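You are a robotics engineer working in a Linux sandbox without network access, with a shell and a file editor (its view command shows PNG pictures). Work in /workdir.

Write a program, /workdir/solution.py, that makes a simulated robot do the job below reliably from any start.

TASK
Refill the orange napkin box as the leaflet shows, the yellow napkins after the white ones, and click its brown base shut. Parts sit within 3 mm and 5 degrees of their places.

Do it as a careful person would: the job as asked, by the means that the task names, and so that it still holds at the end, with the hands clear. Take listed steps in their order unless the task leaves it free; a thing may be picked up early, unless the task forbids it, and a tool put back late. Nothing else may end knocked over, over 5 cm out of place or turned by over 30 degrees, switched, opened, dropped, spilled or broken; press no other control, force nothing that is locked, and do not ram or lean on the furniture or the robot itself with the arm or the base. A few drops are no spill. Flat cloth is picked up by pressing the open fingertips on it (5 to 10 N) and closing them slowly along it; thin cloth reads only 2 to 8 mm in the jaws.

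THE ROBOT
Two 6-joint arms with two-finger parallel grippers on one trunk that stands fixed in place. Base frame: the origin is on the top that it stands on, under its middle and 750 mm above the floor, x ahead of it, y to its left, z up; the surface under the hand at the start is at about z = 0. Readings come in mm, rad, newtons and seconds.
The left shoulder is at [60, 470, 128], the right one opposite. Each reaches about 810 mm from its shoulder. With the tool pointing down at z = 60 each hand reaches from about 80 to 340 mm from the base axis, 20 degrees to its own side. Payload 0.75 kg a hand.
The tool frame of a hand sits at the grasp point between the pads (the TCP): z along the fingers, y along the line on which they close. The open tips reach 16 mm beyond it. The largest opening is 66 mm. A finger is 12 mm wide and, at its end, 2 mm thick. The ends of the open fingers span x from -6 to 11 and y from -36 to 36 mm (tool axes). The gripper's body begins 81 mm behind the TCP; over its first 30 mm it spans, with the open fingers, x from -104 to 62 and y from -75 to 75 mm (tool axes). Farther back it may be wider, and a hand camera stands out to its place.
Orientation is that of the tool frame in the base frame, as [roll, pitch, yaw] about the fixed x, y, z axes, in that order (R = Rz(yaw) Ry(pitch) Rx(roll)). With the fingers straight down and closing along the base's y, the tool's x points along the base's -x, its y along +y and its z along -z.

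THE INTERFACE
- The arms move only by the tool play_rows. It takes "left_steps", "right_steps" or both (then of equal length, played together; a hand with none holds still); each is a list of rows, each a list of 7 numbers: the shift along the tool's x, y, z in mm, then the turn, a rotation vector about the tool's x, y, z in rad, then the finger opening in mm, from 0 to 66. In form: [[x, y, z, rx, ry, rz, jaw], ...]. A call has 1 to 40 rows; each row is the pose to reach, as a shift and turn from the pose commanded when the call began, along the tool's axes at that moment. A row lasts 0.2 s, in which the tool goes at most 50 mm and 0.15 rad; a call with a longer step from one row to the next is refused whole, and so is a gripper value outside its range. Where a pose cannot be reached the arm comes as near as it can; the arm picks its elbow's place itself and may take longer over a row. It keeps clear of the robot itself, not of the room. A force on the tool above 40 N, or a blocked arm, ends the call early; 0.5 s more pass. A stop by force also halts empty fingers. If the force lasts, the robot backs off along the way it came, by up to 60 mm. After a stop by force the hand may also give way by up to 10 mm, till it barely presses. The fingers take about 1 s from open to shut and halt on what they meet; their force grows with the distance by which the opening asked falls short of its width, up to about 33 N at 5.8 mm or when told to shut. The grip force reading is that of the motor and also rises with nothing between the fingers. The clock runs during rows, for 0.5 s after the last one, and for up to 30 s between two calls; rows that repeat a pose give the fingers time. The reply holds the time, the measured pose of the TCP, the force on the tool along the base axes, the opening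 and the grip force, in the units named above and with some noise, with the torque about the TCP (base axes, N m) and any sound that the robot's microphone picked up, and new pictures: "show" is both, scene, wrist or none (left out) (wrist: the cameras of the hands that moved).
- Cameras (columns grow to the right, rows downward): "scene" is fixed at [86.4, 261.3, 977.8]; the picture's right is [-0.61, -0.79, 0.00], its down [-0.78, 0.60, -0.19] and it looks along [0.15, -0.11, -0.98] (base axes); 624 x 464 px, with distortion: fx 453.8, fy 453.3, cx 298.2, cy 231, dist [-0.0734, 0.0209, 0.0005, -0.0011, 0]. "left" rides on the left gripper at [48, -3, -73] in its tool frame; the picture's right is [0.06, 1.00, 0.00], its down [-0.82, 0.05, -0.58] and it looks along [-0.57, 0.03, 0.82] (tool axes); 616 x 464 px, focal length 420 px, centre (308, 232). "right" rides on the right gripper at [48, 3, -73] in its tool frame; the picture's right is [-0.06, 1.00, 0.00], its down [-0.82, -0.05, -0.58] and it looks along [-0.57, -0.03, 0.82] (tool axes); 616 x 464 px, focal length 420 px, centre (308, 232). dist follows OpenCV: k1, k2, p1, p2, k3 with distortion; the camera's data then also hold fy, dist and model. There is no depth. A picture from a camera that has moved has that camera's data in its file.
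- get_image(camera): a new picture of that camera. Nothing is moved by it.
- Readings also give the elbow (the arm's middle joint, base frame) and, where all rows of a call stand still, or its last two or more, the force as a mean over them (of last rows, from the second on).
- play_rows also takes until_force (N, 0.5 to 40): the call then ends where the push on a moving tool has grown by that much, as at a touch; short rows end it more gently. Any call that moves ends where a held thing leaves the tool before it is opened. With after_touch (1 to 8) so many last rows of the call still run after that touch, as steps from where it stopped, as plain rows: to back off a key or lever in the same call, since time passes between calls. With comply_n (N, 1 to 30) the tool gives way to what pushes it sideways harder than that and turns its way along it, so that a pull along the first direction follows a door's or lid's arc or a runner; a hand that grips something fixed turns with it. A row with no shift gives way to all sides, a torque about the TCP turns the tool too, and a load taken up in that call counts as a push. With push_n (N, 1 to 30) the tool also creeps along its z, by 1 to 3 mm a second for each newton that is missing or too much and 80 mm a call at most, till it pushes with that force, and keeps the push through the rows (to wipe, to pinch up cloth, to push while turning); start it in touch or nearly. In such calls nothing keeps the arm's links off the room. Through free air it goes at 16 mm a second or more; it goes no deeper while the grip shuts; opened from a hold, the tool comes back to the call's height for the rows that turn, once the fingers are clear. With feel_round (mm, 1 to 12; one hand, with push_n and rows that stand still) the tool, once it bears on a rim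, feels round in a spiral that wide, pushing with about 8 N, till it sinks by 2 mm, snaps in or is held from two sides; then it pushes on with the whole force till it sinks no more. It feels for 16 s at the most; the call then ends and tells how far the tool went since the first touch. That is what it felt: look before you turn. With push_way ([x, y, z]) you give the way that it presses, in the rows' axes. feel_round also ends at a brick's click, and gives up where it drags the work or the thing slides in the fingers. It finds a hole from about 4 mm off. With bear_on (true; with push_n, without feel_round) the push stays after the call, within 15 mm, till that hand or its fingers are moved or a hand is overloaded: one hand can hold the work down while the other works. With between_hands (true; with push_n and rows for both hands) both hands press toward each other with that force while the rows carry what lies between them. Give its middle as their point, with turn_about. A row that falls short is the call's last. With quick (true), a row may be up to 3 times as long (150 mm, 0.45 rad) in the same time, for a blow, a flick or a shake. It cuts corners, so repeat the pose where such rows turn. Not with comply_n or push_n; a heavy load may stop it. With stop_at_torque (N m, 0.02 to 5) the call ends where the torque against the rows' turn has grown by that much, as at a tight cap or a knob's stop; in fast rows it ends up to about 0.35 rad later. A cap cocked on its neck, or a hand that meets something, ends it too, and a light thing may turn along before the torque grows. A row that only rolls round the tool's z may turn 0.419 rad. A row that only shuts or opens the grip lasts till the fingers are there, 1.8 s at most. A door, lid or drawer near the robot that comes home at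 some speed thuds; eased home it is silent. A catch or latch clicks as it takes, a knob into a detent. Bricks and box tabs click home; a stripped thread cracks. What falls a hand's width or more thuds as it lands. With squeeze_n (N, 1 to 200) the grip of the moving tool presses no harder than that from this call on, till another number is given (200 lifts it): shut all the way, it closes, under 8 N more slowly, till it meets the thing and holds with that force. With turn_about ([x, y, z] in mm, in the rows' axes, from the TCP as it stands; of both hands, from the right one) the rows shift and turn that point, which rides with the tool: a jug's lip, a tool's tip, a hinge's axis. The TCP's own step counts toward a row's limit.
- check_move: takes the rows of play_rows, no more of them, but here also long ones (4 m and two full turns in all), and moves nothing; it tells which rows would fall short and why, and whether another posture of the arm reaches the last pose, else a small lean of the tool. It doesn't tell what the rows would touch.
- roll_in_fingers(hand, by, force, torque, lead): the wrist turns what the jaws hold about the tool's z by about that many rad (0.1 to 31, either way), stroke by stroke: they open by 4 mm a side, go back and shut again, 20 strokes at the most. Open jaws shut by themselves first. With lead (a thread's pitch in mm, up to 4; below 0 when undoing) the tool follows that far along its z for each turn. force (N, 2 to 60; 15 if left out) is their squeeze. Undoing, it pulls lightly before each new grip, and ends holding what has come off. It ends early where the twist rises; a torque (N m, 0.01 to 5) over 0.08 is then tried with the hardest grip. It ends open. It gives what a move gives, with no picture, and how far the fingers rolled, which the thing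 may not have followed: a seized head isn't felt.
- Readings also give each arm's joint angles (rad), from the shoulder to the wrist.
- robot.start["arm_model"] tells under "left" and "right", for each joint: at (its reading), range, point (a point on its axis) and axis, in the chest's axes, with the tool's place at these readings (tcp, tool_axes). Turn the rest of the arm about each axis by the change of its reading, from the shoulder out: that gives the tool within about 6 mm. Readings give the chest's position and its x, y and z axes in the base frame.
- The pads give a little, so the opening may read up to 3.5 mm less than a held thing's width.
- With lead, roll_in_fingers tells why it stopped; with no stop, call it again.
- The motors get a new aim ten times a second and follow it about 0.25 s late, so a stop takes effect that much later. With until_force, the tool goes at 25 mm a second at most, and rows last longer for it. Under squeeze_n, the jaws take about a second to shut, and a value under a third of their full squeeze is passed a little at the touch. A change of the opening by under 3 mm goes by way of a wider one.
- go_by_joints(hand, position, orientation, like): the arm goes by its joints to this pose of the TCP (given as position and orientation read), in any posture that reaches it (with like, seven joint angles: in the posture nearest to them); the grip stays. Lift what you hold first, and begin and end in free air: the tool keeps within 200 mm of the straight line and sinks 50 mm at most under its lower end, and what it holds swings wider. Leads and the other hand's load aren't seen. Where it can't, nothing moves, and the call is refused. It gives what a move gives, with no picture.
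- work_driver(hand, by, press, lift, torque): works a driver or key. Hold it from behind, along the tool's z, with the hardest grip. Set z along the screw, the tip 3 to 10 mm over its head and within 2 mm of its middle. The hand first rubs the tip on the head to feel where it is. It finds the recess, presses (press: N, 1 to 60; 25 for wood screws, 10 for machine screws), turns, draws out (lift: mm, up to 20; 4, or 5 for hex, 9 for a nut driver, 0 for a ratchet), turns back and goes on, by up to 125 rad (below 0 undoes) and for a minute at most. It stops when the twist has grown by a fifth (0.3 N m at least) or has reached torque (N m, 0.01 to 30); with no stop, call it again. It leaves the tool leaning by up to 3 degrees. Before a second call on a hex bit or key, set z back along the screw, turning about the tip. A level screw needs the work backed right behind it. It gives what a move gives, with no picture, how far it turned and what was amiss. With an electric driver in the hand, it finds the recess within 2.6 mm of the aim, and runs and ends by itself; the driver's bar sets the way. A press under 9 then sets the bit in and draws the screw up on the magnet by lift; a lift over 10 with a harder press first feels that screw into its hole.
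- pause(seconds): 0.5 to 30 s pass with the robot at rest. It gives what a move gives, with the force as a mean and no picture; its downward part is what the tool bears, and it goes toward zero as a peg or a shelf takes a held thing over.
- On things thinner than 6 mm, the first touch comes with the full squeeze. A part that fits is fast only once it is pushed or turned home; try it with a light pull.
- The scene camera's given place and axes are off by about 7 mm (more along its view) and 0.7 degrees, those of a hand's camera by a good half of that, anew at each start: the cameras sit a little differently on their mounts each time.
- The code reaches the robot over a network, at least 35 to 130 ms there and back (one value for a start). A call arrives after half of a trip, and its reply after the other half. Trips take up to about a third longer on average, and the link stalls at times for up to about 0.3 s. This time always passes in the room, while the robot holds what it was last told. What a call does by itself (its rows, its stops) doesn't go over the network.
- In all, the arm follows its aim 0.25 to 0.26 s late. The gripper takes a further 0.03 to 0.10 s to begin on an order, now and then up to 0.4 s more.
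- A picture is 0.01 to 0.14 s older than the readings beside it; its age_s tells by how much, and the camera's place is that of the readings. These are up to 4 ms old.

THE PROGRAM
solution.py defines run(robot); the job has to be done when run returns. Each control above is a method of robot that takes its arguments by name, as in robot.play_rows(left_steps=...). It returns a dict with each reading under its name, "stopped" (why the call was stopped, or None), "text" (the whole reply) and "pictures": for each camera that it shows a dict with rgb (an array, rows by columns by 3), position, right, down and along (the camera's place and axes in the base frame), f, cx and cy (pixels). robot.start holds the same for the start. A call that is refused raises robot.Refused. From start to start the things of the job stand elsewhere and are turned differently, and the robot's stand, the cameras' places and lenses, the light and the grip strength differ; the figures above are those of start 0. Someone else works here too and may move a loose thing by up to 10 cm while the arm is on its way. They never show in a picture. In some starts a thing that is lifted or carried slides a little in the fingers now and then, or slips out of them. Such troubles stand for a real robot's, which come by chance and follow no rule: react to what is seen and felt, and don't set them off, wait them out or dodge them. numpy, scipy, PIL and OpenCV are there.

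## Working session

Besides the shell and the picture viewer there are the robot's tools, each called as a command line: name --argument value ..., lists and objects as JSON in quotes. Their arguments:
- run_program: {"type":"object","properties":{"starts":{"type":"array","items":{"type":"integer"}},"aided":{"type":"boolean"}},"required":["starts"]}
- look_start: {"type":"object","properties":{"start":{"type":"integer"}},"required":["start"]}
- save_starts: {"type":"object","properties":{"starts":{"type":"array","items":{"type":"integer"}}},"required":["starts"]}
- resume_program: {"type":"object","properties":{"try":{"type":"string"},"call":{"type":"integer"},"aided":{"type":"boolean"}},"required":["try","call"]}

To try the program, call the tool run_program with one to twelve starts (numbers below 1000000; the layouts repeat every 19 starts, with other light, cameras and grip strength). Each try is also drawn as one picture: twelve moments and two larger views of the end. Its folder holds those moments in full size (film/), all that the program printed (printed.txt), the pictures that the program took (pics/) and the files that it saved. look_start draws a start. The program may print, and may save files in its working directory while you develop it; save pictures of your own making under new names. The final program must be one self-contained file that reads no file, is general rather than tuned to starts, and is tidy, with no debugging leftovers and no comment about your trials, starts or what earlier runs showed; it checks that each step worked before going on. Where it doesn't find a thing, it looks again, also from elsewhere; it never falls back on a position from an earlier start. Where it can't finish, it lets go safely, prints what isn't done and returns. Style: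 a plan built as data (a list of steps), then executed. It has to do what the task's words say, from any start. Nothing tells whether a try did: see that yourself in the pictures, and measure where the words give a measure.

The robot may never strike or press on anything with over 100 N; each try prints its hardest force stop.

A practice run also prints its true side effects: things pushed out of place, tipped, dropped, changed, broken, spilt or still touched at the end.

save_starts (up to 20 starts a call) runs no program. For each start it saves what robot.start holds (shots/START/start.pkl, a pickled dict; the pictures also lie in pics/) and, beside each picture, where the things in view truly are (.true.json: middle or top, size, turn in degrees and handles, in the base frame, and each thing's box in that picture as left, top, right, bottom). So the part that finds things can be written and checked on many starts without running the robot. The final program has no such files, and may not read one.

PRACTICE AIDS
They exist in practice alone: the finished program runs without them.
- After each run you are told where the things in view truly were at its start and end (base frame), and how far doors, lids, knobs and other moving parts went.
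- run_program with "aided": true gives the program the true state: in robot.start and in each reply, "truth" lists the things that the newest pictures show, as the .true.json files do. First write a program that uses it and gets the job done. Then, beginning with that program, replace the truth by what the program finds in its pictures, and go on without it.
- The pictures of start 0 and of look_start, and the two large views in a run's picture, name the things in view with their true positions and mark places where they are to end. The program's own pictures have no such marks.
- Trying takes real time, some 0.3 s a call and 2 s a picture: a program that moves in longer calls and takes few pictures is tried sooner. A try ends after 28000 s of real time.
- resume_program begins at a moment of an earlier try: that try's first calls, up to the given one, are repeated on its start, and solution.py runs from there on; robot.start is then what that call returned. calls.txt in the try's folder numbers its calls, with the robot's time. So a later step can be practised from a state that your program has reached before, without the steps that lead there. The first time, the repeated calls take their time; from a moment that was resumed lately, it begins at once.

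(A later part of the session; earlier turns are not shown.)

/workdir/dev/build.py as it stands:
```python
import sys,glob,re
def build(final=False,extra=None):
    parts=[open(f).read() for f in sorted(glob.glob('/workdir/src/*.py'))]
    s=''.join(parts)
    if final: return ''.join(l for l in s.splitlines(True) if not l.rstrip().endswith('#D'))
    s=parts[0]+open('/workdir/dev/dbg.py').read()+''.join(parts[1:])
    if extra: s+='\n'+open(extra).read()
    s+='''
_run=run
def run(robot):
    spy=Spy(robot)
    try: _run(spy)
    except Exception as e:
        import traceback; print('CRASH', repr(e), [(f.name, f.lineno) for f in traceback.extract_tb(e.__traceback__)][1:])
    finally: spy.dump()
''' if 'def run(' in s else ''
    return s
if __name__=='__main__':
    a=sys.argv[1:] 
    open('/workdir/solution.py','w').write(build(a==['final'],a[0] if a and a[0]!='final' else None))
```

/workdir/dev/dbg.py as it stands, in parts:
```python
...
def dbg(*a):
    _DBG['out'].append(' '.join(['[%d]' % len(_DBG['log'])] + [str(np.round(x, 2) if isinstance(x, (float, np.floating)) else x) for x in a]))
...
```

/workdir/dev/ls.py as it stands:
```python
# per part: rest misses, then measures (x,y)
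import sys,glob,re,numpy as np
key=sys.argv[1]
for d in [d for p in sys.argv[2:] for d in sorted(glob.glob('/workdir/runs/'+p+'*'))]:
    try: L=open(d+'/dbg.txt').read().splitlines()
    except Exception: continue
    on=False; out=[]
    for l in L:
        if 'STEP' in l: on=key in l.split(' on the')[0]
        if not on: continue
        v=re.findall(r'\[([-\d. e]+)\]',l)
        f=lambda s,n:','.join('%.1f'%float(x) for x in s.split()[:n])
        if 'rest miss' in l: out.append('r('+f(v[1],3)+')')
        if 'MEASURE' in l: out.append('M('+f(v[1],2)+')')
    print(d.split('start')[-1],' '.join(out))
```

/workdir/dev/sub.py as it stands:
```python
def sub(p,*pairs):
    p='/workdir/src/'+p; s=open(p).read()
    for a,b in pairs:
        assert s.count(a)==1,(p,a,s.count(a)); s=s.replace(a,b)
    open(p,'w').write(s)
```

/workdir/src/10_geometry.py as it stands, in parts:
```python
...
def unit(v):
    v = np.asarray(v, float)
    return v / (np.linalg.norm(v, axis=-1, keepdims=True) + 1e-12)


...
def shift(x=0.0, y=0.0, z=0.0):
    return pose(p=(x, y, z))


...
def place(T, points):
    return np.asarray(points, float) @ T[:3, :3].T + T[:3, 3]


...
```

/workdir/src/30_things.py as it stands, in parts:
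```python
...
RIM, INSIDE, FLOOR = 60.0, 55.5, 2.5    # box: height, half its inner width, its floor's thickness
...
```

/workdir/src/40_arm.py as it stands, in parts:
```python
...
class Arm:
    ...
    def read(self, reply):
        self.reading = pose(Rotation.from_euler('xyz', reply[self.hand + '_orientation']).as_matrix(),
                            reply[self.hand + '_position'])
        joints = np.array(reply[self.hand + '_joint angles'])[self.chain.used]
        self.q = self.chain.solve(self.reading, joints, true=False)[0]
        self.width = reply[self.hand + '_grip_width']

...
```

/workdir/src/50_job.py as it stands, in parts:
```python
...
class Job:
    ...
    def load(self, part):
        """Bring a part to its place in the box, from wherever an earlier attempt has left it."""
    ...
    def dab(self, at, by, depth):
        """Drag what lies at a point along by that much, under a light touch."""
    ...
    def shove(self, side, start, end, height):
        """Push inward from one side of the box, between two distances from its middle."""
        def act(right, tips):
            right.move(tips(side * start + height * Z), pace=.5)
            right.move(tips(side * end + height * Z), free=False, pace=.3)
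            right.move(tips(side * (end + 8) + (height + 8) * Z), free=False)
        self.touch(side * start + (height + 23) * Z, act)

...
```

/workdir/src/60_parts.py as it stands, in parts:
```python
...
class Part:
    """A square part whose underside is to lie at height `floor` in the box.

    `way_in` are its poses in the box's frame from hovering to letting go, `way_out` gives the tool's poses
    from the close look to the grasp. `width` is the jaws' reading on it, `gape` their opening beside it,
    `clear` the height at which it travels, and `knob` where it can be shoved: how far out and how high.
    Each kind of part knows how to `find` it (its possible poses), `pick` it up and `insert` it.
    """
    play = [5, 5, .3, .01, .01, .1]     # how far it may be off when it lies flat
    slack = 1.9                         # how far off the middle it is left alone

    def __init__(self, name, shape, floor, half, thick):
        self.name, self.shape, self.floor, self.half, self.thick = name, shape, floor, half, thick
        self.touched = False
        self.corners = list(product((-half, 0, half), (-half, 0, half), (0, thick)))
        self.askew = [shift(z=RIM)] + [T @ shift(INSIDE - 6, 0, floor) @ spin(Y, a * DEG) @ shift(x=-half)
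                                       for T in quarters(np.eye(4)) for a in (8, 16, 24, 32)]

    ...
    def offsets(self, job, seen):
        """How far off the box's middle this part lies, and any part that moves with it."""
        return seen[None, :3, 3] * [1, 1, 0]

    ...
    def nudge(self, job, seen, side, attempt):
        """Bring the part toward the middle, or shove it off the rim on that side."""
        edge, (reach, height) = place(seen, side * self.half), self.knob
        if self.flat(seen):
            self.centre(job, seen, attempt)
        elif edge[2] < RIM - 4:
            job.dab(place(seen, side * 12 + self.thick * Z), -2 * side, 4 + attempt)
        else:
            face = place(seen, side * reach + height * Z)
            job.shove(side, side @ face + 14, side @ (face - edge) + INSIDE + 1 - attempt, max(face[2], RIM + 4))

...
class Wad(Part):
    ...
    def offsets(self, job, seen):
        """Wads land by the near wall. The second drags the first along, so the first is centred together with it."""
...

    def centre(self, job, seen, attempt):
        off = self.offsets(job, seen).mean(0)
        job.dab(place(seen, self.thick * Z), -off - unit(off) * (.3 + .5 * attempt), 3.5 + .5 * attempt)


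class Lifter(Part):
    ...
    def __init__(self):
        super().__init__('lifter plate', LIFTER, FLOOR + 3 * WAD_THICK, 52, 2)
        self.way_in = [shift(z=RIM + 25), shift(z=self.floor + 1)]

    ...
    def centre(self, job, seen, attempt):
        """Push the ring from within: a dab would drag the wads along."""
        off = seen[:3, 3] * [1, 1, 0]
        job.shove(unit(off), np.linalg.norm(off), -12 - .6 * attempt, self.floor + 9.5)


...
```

```bash
cd /workdir && cat > dev/off.py <<'E'
# true offsets in the working frame of the box, at the end of each step
import sys,glob,re,pickle,numpy as np,collections
np.set_printoptions(precision=2,suppress=True,linewidth=200)
S=collections.defaultdict(list); E=collections.defaultdict(list)
for d in [d for p in sys.argv[1:] for d in sorted(glob.glob('/workdir/runs/'+p+'*'))]:
    try: L=open(d+'/dbg.txt').read().splitlines()
    except Exception: continue
    if any('TROUBLE' in l and 'left the tool' not in l for l in L): continue
    step=None; cur={}; side=0; M=None
    def flush():
        for k,v in cur.items(): S[k,step].append(v)
        own={'first':'w0','second':'w1','yellow':'y','lifter':'l'}.get(step)
        if own in cur: E[own].append(M-cur[own])
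    for l in L:
        if 'STEP' in l:
            new=[w for w in('first','second','yellow','lifter','brown','click','hands','find') if w in l][0]
            if new!=step: flush()
            step=new; cur={}
        if 'choose' in l: side=np.radians(float(l.split()[-1]))
        if 'MEASURE' in l: cur={}; M=np.array(re.findall(r'\[([-\d. e]+)\]',l)[1].split()[:2],float)
        if 'truth' in l and 'brown' not in l:
            x,y,z=map(float,re.findall(r'rel \[([-\d. e]+)\]',l)[0].split())
            k={9:'w0',23:'w1',37:'y',51:'l'}.get(int(z))
            if k: cur[k]=np.array([x*np.cos(side)+y*np.sin(side),-x*np.sin(side)+y*np.cos(side)])
for k in('w0','w1','y','l'):
    for s in('first','second','yellow','lifter','brown','click'):
        if S[k,s]: v=np.array(S[k,s]); print(k,s,len(v),'mean',v.mean(0),'sd',np.sqrt(np.maximum(v.var(0)-1/6,0)))
    v=np.array(E[k]); print('   measure-truth',v.mean(0),np.sqrt(np.maximum(v.var(0)-1/6,0)))
E
python3 dev/off.py 022 023 024 026 027; python3 dev/ls.py yellow 024 026 027
```

```text
w0 first 29 mean [-2.22 -0.08] sd [0.95 0.88]
w0 second 29 mean [-0.28 -0.26] sd [0.97 0.91]
w0 yellow 29 mean [-0.1  -0.27] sd [0.89 0.91]
w0 lifter 29 mean [-0.09 -0.24] sd [0.93 0.95]
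w0 brown 29 mean [-0.07 -0.22] sd [1.22 0.97]
w0 click 29 mean [-0.09 -0.32] sd [1.07 0.88]
   measure-truth [-0.08  0.1 ] [0.17 0.13]
w1 second 29 mean [-0.47 -0.24] sd [0.81 0.68]
w1 yellow 29 mean [-0.28 -0.01] sd [0.81 0.83]
w1 lifter 29 mean [-0.29  0.03] sd [0.82 0.88]
w1 brown 29 mean [-0.31 -0.14] sd [0.82 0.86]
w1 click 29 mean [-0.22 -0.18] sd [0.73 0.7 ]
   measure-truth [-0.16  0.09] [0.43 0.13]
y yellow 29 mean [-1.    0.02] sd [0.64 0.73]
y lifter 29 mean [-0.98  0.15] sd [0.66 0.7 ]
y brown 29 mean [-0.88 -0.  ] sd [0.51 0.81]
y click 29 mean [-0.92  0.04] sd [0.72 0.84]
   measure-truth [-0.07 -0.04] [0.27 0.22]
l lifter 29 mean [0.41 0.07] sd [0.9 0.7]
l brown 29 mean [ 0.45 -0.13] sd [0.86 0.73]
l click 29 mean [ 0.58 -0.09] sd [1.01 0.74]
   measure-truth [ 0.11 -0.2 ] [0.31 0.08]
41 r(0.1,0.3,-1.4) M(-2.3,0.8) M(-1.1,-0.1)
48 r(0.2,2.1,-1.2) r(1.0,1.0,-0.4) r(0.2,0.4,-1.9) M(-3.1,1.3) M(-1.5,-0.0)
49 r(0.6,0.4,0.7) M(-2.1,0.2) M(-1.3,0.4)
50 r(-1.4,0.5,-1.8) M(-2.2,0.8) M(-0.9,-1.1)
301 r(-0.5,0.8,-1.4) r(0.2,-0.4,-0.4) M(-1.3,1.1)
302 r(1.7,0.3,1.7) M(-1.8,1.0) M(-1.8,1.1) M(-1.8,0.9)
304 r(-0.1,1.5,0.6) r(0.3,0.8,0.7) M(-1.7,1.4) M(0.4,0.4)
304 r(-1.4,0.7,-1.0) r(-0.1,-1.4,-0.4) r(-0.3,-0.9,-1.5) M(-2.8,-1.8) M(-1.8,0.1)
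399 r(0.8,-0.4,-0.9) M(0.6,-0.1)
400 r(0.9,1.9,-1.0) r(0.7,1.4,-0.2) r(0.2,0.4,-0.8) M(-1.8,0.7)
401 r(-0.1,-0.5,1.9) M(-1.9,-0.3)
402 r(-0.0,0.4,-1.4) M(-1.2,1.4)
403 r(1.5,1.0,0.4) r(0.5,0.2,0.4) M(-0.5,-0.1)
404 r(0.1,-0.7,0.2) M(-2.0,-1.6) M(-1.5,0.1)
405 r(0.2,-2.6,-0.6) r(0.0,-0.2,-0.6) M(1.5,-1.4) M(-0.2,-0.9)
408 r(0.6,0.5,-0.1) M(-1.1,0.2)
411 r(0.1,0.1,-2.3) M(-2.5,-0.4) M(-1.4,-1.1)
413 r(0.1,1.0,-2.4) r(1.6,-0.4,-2.3) M(-1.0,-0.6)
417 r(-0.8,-0.5,0.0) M(-1.8,-0.5)
```

```bash
cd /workdir && cat > dev/dabs.py <<'E'
import sys,glob,re,numpy as np
rows=[]
for d in [d for p in sys.argv[1:] for d in sorted(glob.glob('/workdir/runs/'+p+'*'))]:
    try: L=open(d+'/dbg.txt').read().splitlines()
    except Exception: continue
    M=None; dab=None; step=''
    for l in L:
        v=[np.array(s.replace(',',' ').split(),float) for s in re.findall(r'\[([-\d., e]+)\]',l)]
        if 'STEP' in l: step=l.split()[4]; n=0
        if '  dab' in l: dab=v[1:4]; n+=1
        if 'MEASURE' in l:
            if dab is not None:
                u=dab[0]/np.linalg.norm(dab[0])
                rows.append((d.split('start')[-1],step,n,np.linalg.norm(dab[0]),-dab[1][2],dab[2][2],(v[1]-M)@u,np.linalg.norm(v[3][:2]),np.linalg.norm(v[1][:2])))
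            M=v[1]; dab=None
for s in('first','second','yellow'):
    R=[r for r in rows if r[1]==s and r[2]==1]; a=np.array([r[3:] for r in R])
    print(s,len(R),'by %.1f moved %.1f  shortfall sd %.1f  box %.1f left %.1f'%(a[:,0].mean(),a[:,3].mean(),(a[:,0]-a[:,3]).std(),a[:,4].mean(),a[:,5].mean()), 'corr with Fz %.2f'%np.corrcoef(a[:,2],a[:,0]-a[:,3])[0,1])
for i,r in enumerate(rows):
    if r[2]>1 or (i+1<len(rows) and rows[i+1][2]>1): print('%s %s #%d by %.1f depth %.1f Fz %.1f moved %.1f box %.1f left %.1f'%r)
E
python3 dev/dabs.py 021 022 023 024 026 027; python3 - <<'E'
import pickle
for d,a,b in (('026_start304',146,150),('027_start413',151,155)):
    start,log=pickle.load(open(f'/workdir/runs/{d}/log.pkl','rb'))
    for i in range(a,b):
        r=log[i][2]; t=[t for t in r.get('truth') or [] if t['name']=='lifter plate']
        print(i+1,log[i][0],len(log[i][1].get('left_steps',[])),r['time_s'],r['left_position'],r['left_grip_width'],[(x['centre'],x['yaw'],x['tilt']) for x in t],[l for l in r['text'].splitlines() if 'heard' in l])
E
```

```text
first 16 by 3.2 moved 1.3  shortfall sd 1.3  box 1.1 left 1.8 corr with Fz -0.36
second 37 by 2.7 moved 1.1  shortfall sd 0.8  box 0.9 left 1.8 corr with Fz -0.30
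yellow 19 by 2.9 moved 1.4  shortfall sd 0.6  box 0.5 left 1.4 corr with Fz -0.23
200 first #1 by 3.4 depth 3.5 Fz 8.0 moved 0.2 box 1.7 left 2.9
200 first #2 by 3.6 depth 4.0 Fz 5.2 moved 2.2 box 1.5 left 0.9
200 second #1 by 2.4 depth 3.5 Fz 7.1 moved 0.5 box 0.6 left 3.1
200 second #2 by 2.5 depth 4.0 Fz 7.4 moved -0.1 box 0.8 left 3.2
200 second #3 by 3.1 depth 4.5 Fz 5.0 moved 1.8 box 1.1 left 1.4
204 first #1 by 2.7 depth 3.5 Fz 4.6 moved 0.2 box 0.9 left 2.2
204 first #2 by 3.0 depth 4.0 Fz 6.6 moved 0.4 box 0.5 left 1.8
204 yellow #1 by 2.6 depth 3.5 Fz 3.7 moved 0.3 box 0.4 left 2.1
204 yellow #2 by 2.9 depth 4.0 Fz 5.7 moved 0.9 box 0.8 left 1.3
205 second #1 by 2.4 depth 3.5 Fz 4.6 moved 0.2 box 1.3 left 2.8
205 second #2 by 2.6 depth 4.0 Fz 4.4 moved 1.1 box 0.6 left 1.7
206 second #1 by 2.2 depth 3.5 Fz 4.4 moved 0.2 box 1.4 left 2.5
206 second #2 by 2.7 depth 4.0 Fz 6.0 moved 1.8 box 0.9 left 1.2
207 second #1 by 2.5 depth 3.5 Fz 6.1 moved 0.9 box 0.1 left 2.6
207 second #2 by 2.3 depth 4.0 Fz 7.2 moved 3.0 box 0.4 left 0.6
207 second #3 by 3.0 depth 4.5 Fz 7.4 moved 1.3 box 1.6 left 1.0
207 second #1 by 2.1 depth 3.5 Fz 5.8 moved 1.1 box 0.3 left 2.2
207 second #2 by 1.6 depth 4.0 Fz 6.2 moved 1.3 box 0.9 left 0.9
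43 second #1 by 2.8 depth 3.5 Fz 8.1 moved 0.7 box 0.4 left 2.6
43 second #2 by 2.5 depth 4.0 Fz 6.8 moved 0.6 box 0.6 left 2.0
44 second #1 by 1.9 depth 3.5 Fz 8.4 moved 0.8 box 0.5 left 1.3
44 second #2 by 2.7 depth 4.0 Fz 9.1 moved 0.6 box 0.1 left 0.9
44 second #3 by 2.7 depth 4.5 Fz 11.1 moved 0.5 box 0.6 left 0.4
44 second #4 by 2.8 depth 5.0 Fz 8.3 moved 0.6 box 0.2 left 1.0
48 first #1 by 6.3 depth 3.5 Fz 2.3 moved 0.5 box 2.1 left 3.5
48 first #2 by 6.3 depth 4.0 Fz 4.8 moved 0.8 box 5.1 left 2.7
48 first #3 by 6.0 depth 4.5 Fz 6.1 moved -1.5 box 4.4 left 4.2
48 first #4 by 8.0 depth 5.0 Fz 7.2 moved 7.9 box 5.4 left 3.7
52 second #1 by 3.1 depth 3.5 Fz 5.8 moved 0.0 box 0.4 left 3.3
52 second #2 by 3.7 depth 4.0 Fz 4.9 moved 1.5 box 0.6 left 1.8
48 second #1 by 3.5 depth 3.5 Fz 2.2 moved 1.2 box 0.4 left 2.6
48 second #2 by 2.8 depth 4.0 Fz 6.7 moved 0.8 box 1.4 left 1.9
49 second #1 by 2.8 depth 3.5 Fz 8.4 moved 0.3 box 1.6 left 2.2
49 second #2 by 3.1 depth 4.0 Fz 6.2 moved 1.5 box 0.2 left 0.8
50 second #1 by 3.0 depth 3.5 Fz 6.4 moved 0.6 box 1.1 left 2.3
50 second #2 by 2.9 depth 4.0 Fz 8.6 moved 0.9 box 0.6 left 1.4
302 first #1 by 2.4 depth 3.5 Fz 6.7 moved 0.2 box 0.5 left 3.8
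302 first #2 by 2.8 depth 4.0 Fz 6.1 moved 1.4 box 1.2 left 2.3
302 second #1 by 2.9 depth 3.5 Fz 6.3 moved -0.0 box 0.6 left 3.1
302 second #2 by 3.4 depth 4.0 Fz 4.5 moved -0.3 box 0.2 left 3.4
302 second #3 by 4.2 depth 4.5 Fz 4.5 moved 0.4 box 0.6 left 3.0
302 second #4 by 4.3 depth 5.0 Fz 6.0 moved 1.8 box 0.2 left 1.2
302 yellow #1 by 2.4 depth 3.5 Fz 4.1 moved -0.0 box 0.4 left 2.1
302 yellow #2 by 3.0 depth 4.0 Fz 4.6 moved 0.1 box 0.2 left 2.0
304 second #1 by 2.9 depth 3.5 Fz 4.8 moved 0.8 box 0.7 left 2.2
304 second #2 by 2.6 depth 4.0 Fz 5.3 moved 1.8 box 0.9 left 0.8
304 second #1 by 3.3 depth 3.5 Fz 5.4 moved 0.6 box 1.2 left 2.3
304 second #2 by 3.2 depth 4.0 Fz 6.9 moved 2.5 box 0.7 left 0.3
400 second #1 by 2.6 depth 3.5 Fz 6.7 moved 0.5 box 1.4 left 1.1
400 second #2 by 2.6 depth 4.0 Fz 8.4 moved 2.0 box 1.6 left 0.9
401 second #1 by 2.7 depth 3.5 Fz 3.9 moved 0.6 box 0.7 left 1.9
401 second #2 by 2.7 depth 4.0 Fz 5.6 moved 1.9 box 0.4 left 0.2
403 second #1 by 2.4 depth 3.5 Fz 3.0 moved 0.6 box 0.5 left 1.2
403 second #2 by 2.4 depth 4.0 Fz 5.7 moved -0.1 box 0.4 left 1.3
403 second #3 by 3.0 depth 4.5 Fz 5.1 moved 1.2 box 0.6 left 0.3
404 second #1 by 3.0 depth 3.5 Fz 5.9 moved 0.7 box 1.2 left 2.5
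404 second #2 by 3.0 depth 4.0 Fz 8.2 moved 1.0 box 0.4 left 1.6
413 second #1 by 3.3 depth 3.5 Fz 3.1 moved 0.1 box 0.8 left 3.2
413 second #2 by 3.8 depth 4.0 Fz 6.9 moved 1.9 box 1.4 left 1.3
417 second #1 by 3.1 depth 3.5 Fz 4.8 moved 1.5 box 0.8 left 1.2
417 second #2 by 2.3 depth 4.0 Fz 5.5 moved 1.7 box 0.7 left 0.8
147 play_rows 2 259.1 [292.5, 313.3, 26.6] 44.1 [([298.0, 307.0, 15.0], -174.0, 0)] []
148 play_rows 12 261.9 [291.8, 313.6, 96.1] 0.1 [([294.0, 306.0, 15.0], -175.0, 0)] []
149 go_by_joints 0 262.7 [291.9, 313.6, 96.1] 0.1 [([294.0, 306.0, 15.0], -175.0, 0)] []
150 go_by_joints 0 263.4 [291.9, 313.6, 96.2] 0.1 [([294.0, 306.0, 15.0], -175.0, 0)] []
152 play_rows 2 265.4 [337.2, 250.3, 28.4] 43.5 [([339.0, 246.0, 15.0], 143.0, 0)] []
153 play_rows 13 268.6 [336.7, 278.8, 97.3] 0.1 [([334.0, 274.0, 15.0], 147.0, 0)] []
154 go_by_joints 0 269.3 [336.8, 278.8, 97.3] 0.1 [([334.0, 274.0, 15.0], 147.0, 0)] []
155 go_by_joints 0 270.1 [336.8, 279.0, 97.2] 0.1 [([334.0, 274.0, 15.0], 147.0, 0)] []
```

```bash
cd /workdir && python3 - <<'E'
exec(open('/workdir/dev/sub.py').read())
sub('60_parts.py',
 ("    slack = 1.9 ","    slack = 1.7 "),
 ("""        self.touched = False
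""","""        self.touched = False
        self.arrears = None     # what the nudges so far have left undone
"""),
 ("""            self.centre(job, seen, attempt)
""","""            off = self.offsets(job, seen).mean(0)
            self.arrears = np.zeros(3) if self.arrears is None else np.clip(self.arrears + .6 * off, -4, 4)
            self.centre(job, seen, off, self.arrears @ unit(off), attempt)
"""),
 ("""    def centre(self, job, seen, attempt):
        off = self.offsets(job, seen).mean(0)
        job.dab(place(seen, self.thick * Z), -off - unit(off) * (.3 + .5 * attempt), 3.5 + .5 * attempt)
""","""    def centre(self, job, seen, off, farther, attempt):
        job.dab(place(seen, self.thick * Z), -off - unit(off) * (1 + farther), 3.5 + .5 * attempt)
"""),
 ('''    def centre(self, job, seen, attempt):
        """Push the ring from within: a dab would drag the wads along."""
        off = seen[:3, 3] * [1, 1, 0]
        job.shove(unit(off), np.linalg.norm(off), -12 - .6 * attempt, self.floor + 9.5)
''','''    def centre(self, job, seen, off, farther, attempt):
        """Push the ring from within: a dab would drag the wads along."""
        job.shove(unit(off), np.linalg.norm(off), -12 - farther, self.floor + 9.5)
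'''),
 ("[shift(z=RIM + 25), shift(z=self.floor + 1)]","[shift(z=RIM + 25), shift(-.8, 0, self.floor + 1)]"))
E
python3 dev/build.py; python3 dev/dry.py - 0 3 | cut -c1-200
```

```text
 0 (305,-72) arm 92 w:l/trave.swing trunk 207 s:r/trave.swing leaf 9 w:l/trave.swing rack 1 b:l/settl.follo elbow 25 s | 280/37/0 330/36/0 280/49/0  g1@-119 g0@-119 g2@-119 
 3 (221,-128) arm 92 w:l/trave.swing trunk 81 y:l/move.follo leaf 0 b:l/move.follo rack 1 b:l/settl.follo elbow 25 s | 280/37/0 330/36/0 280/49/0  g1@-60 g0@-60 g2@-151 
```

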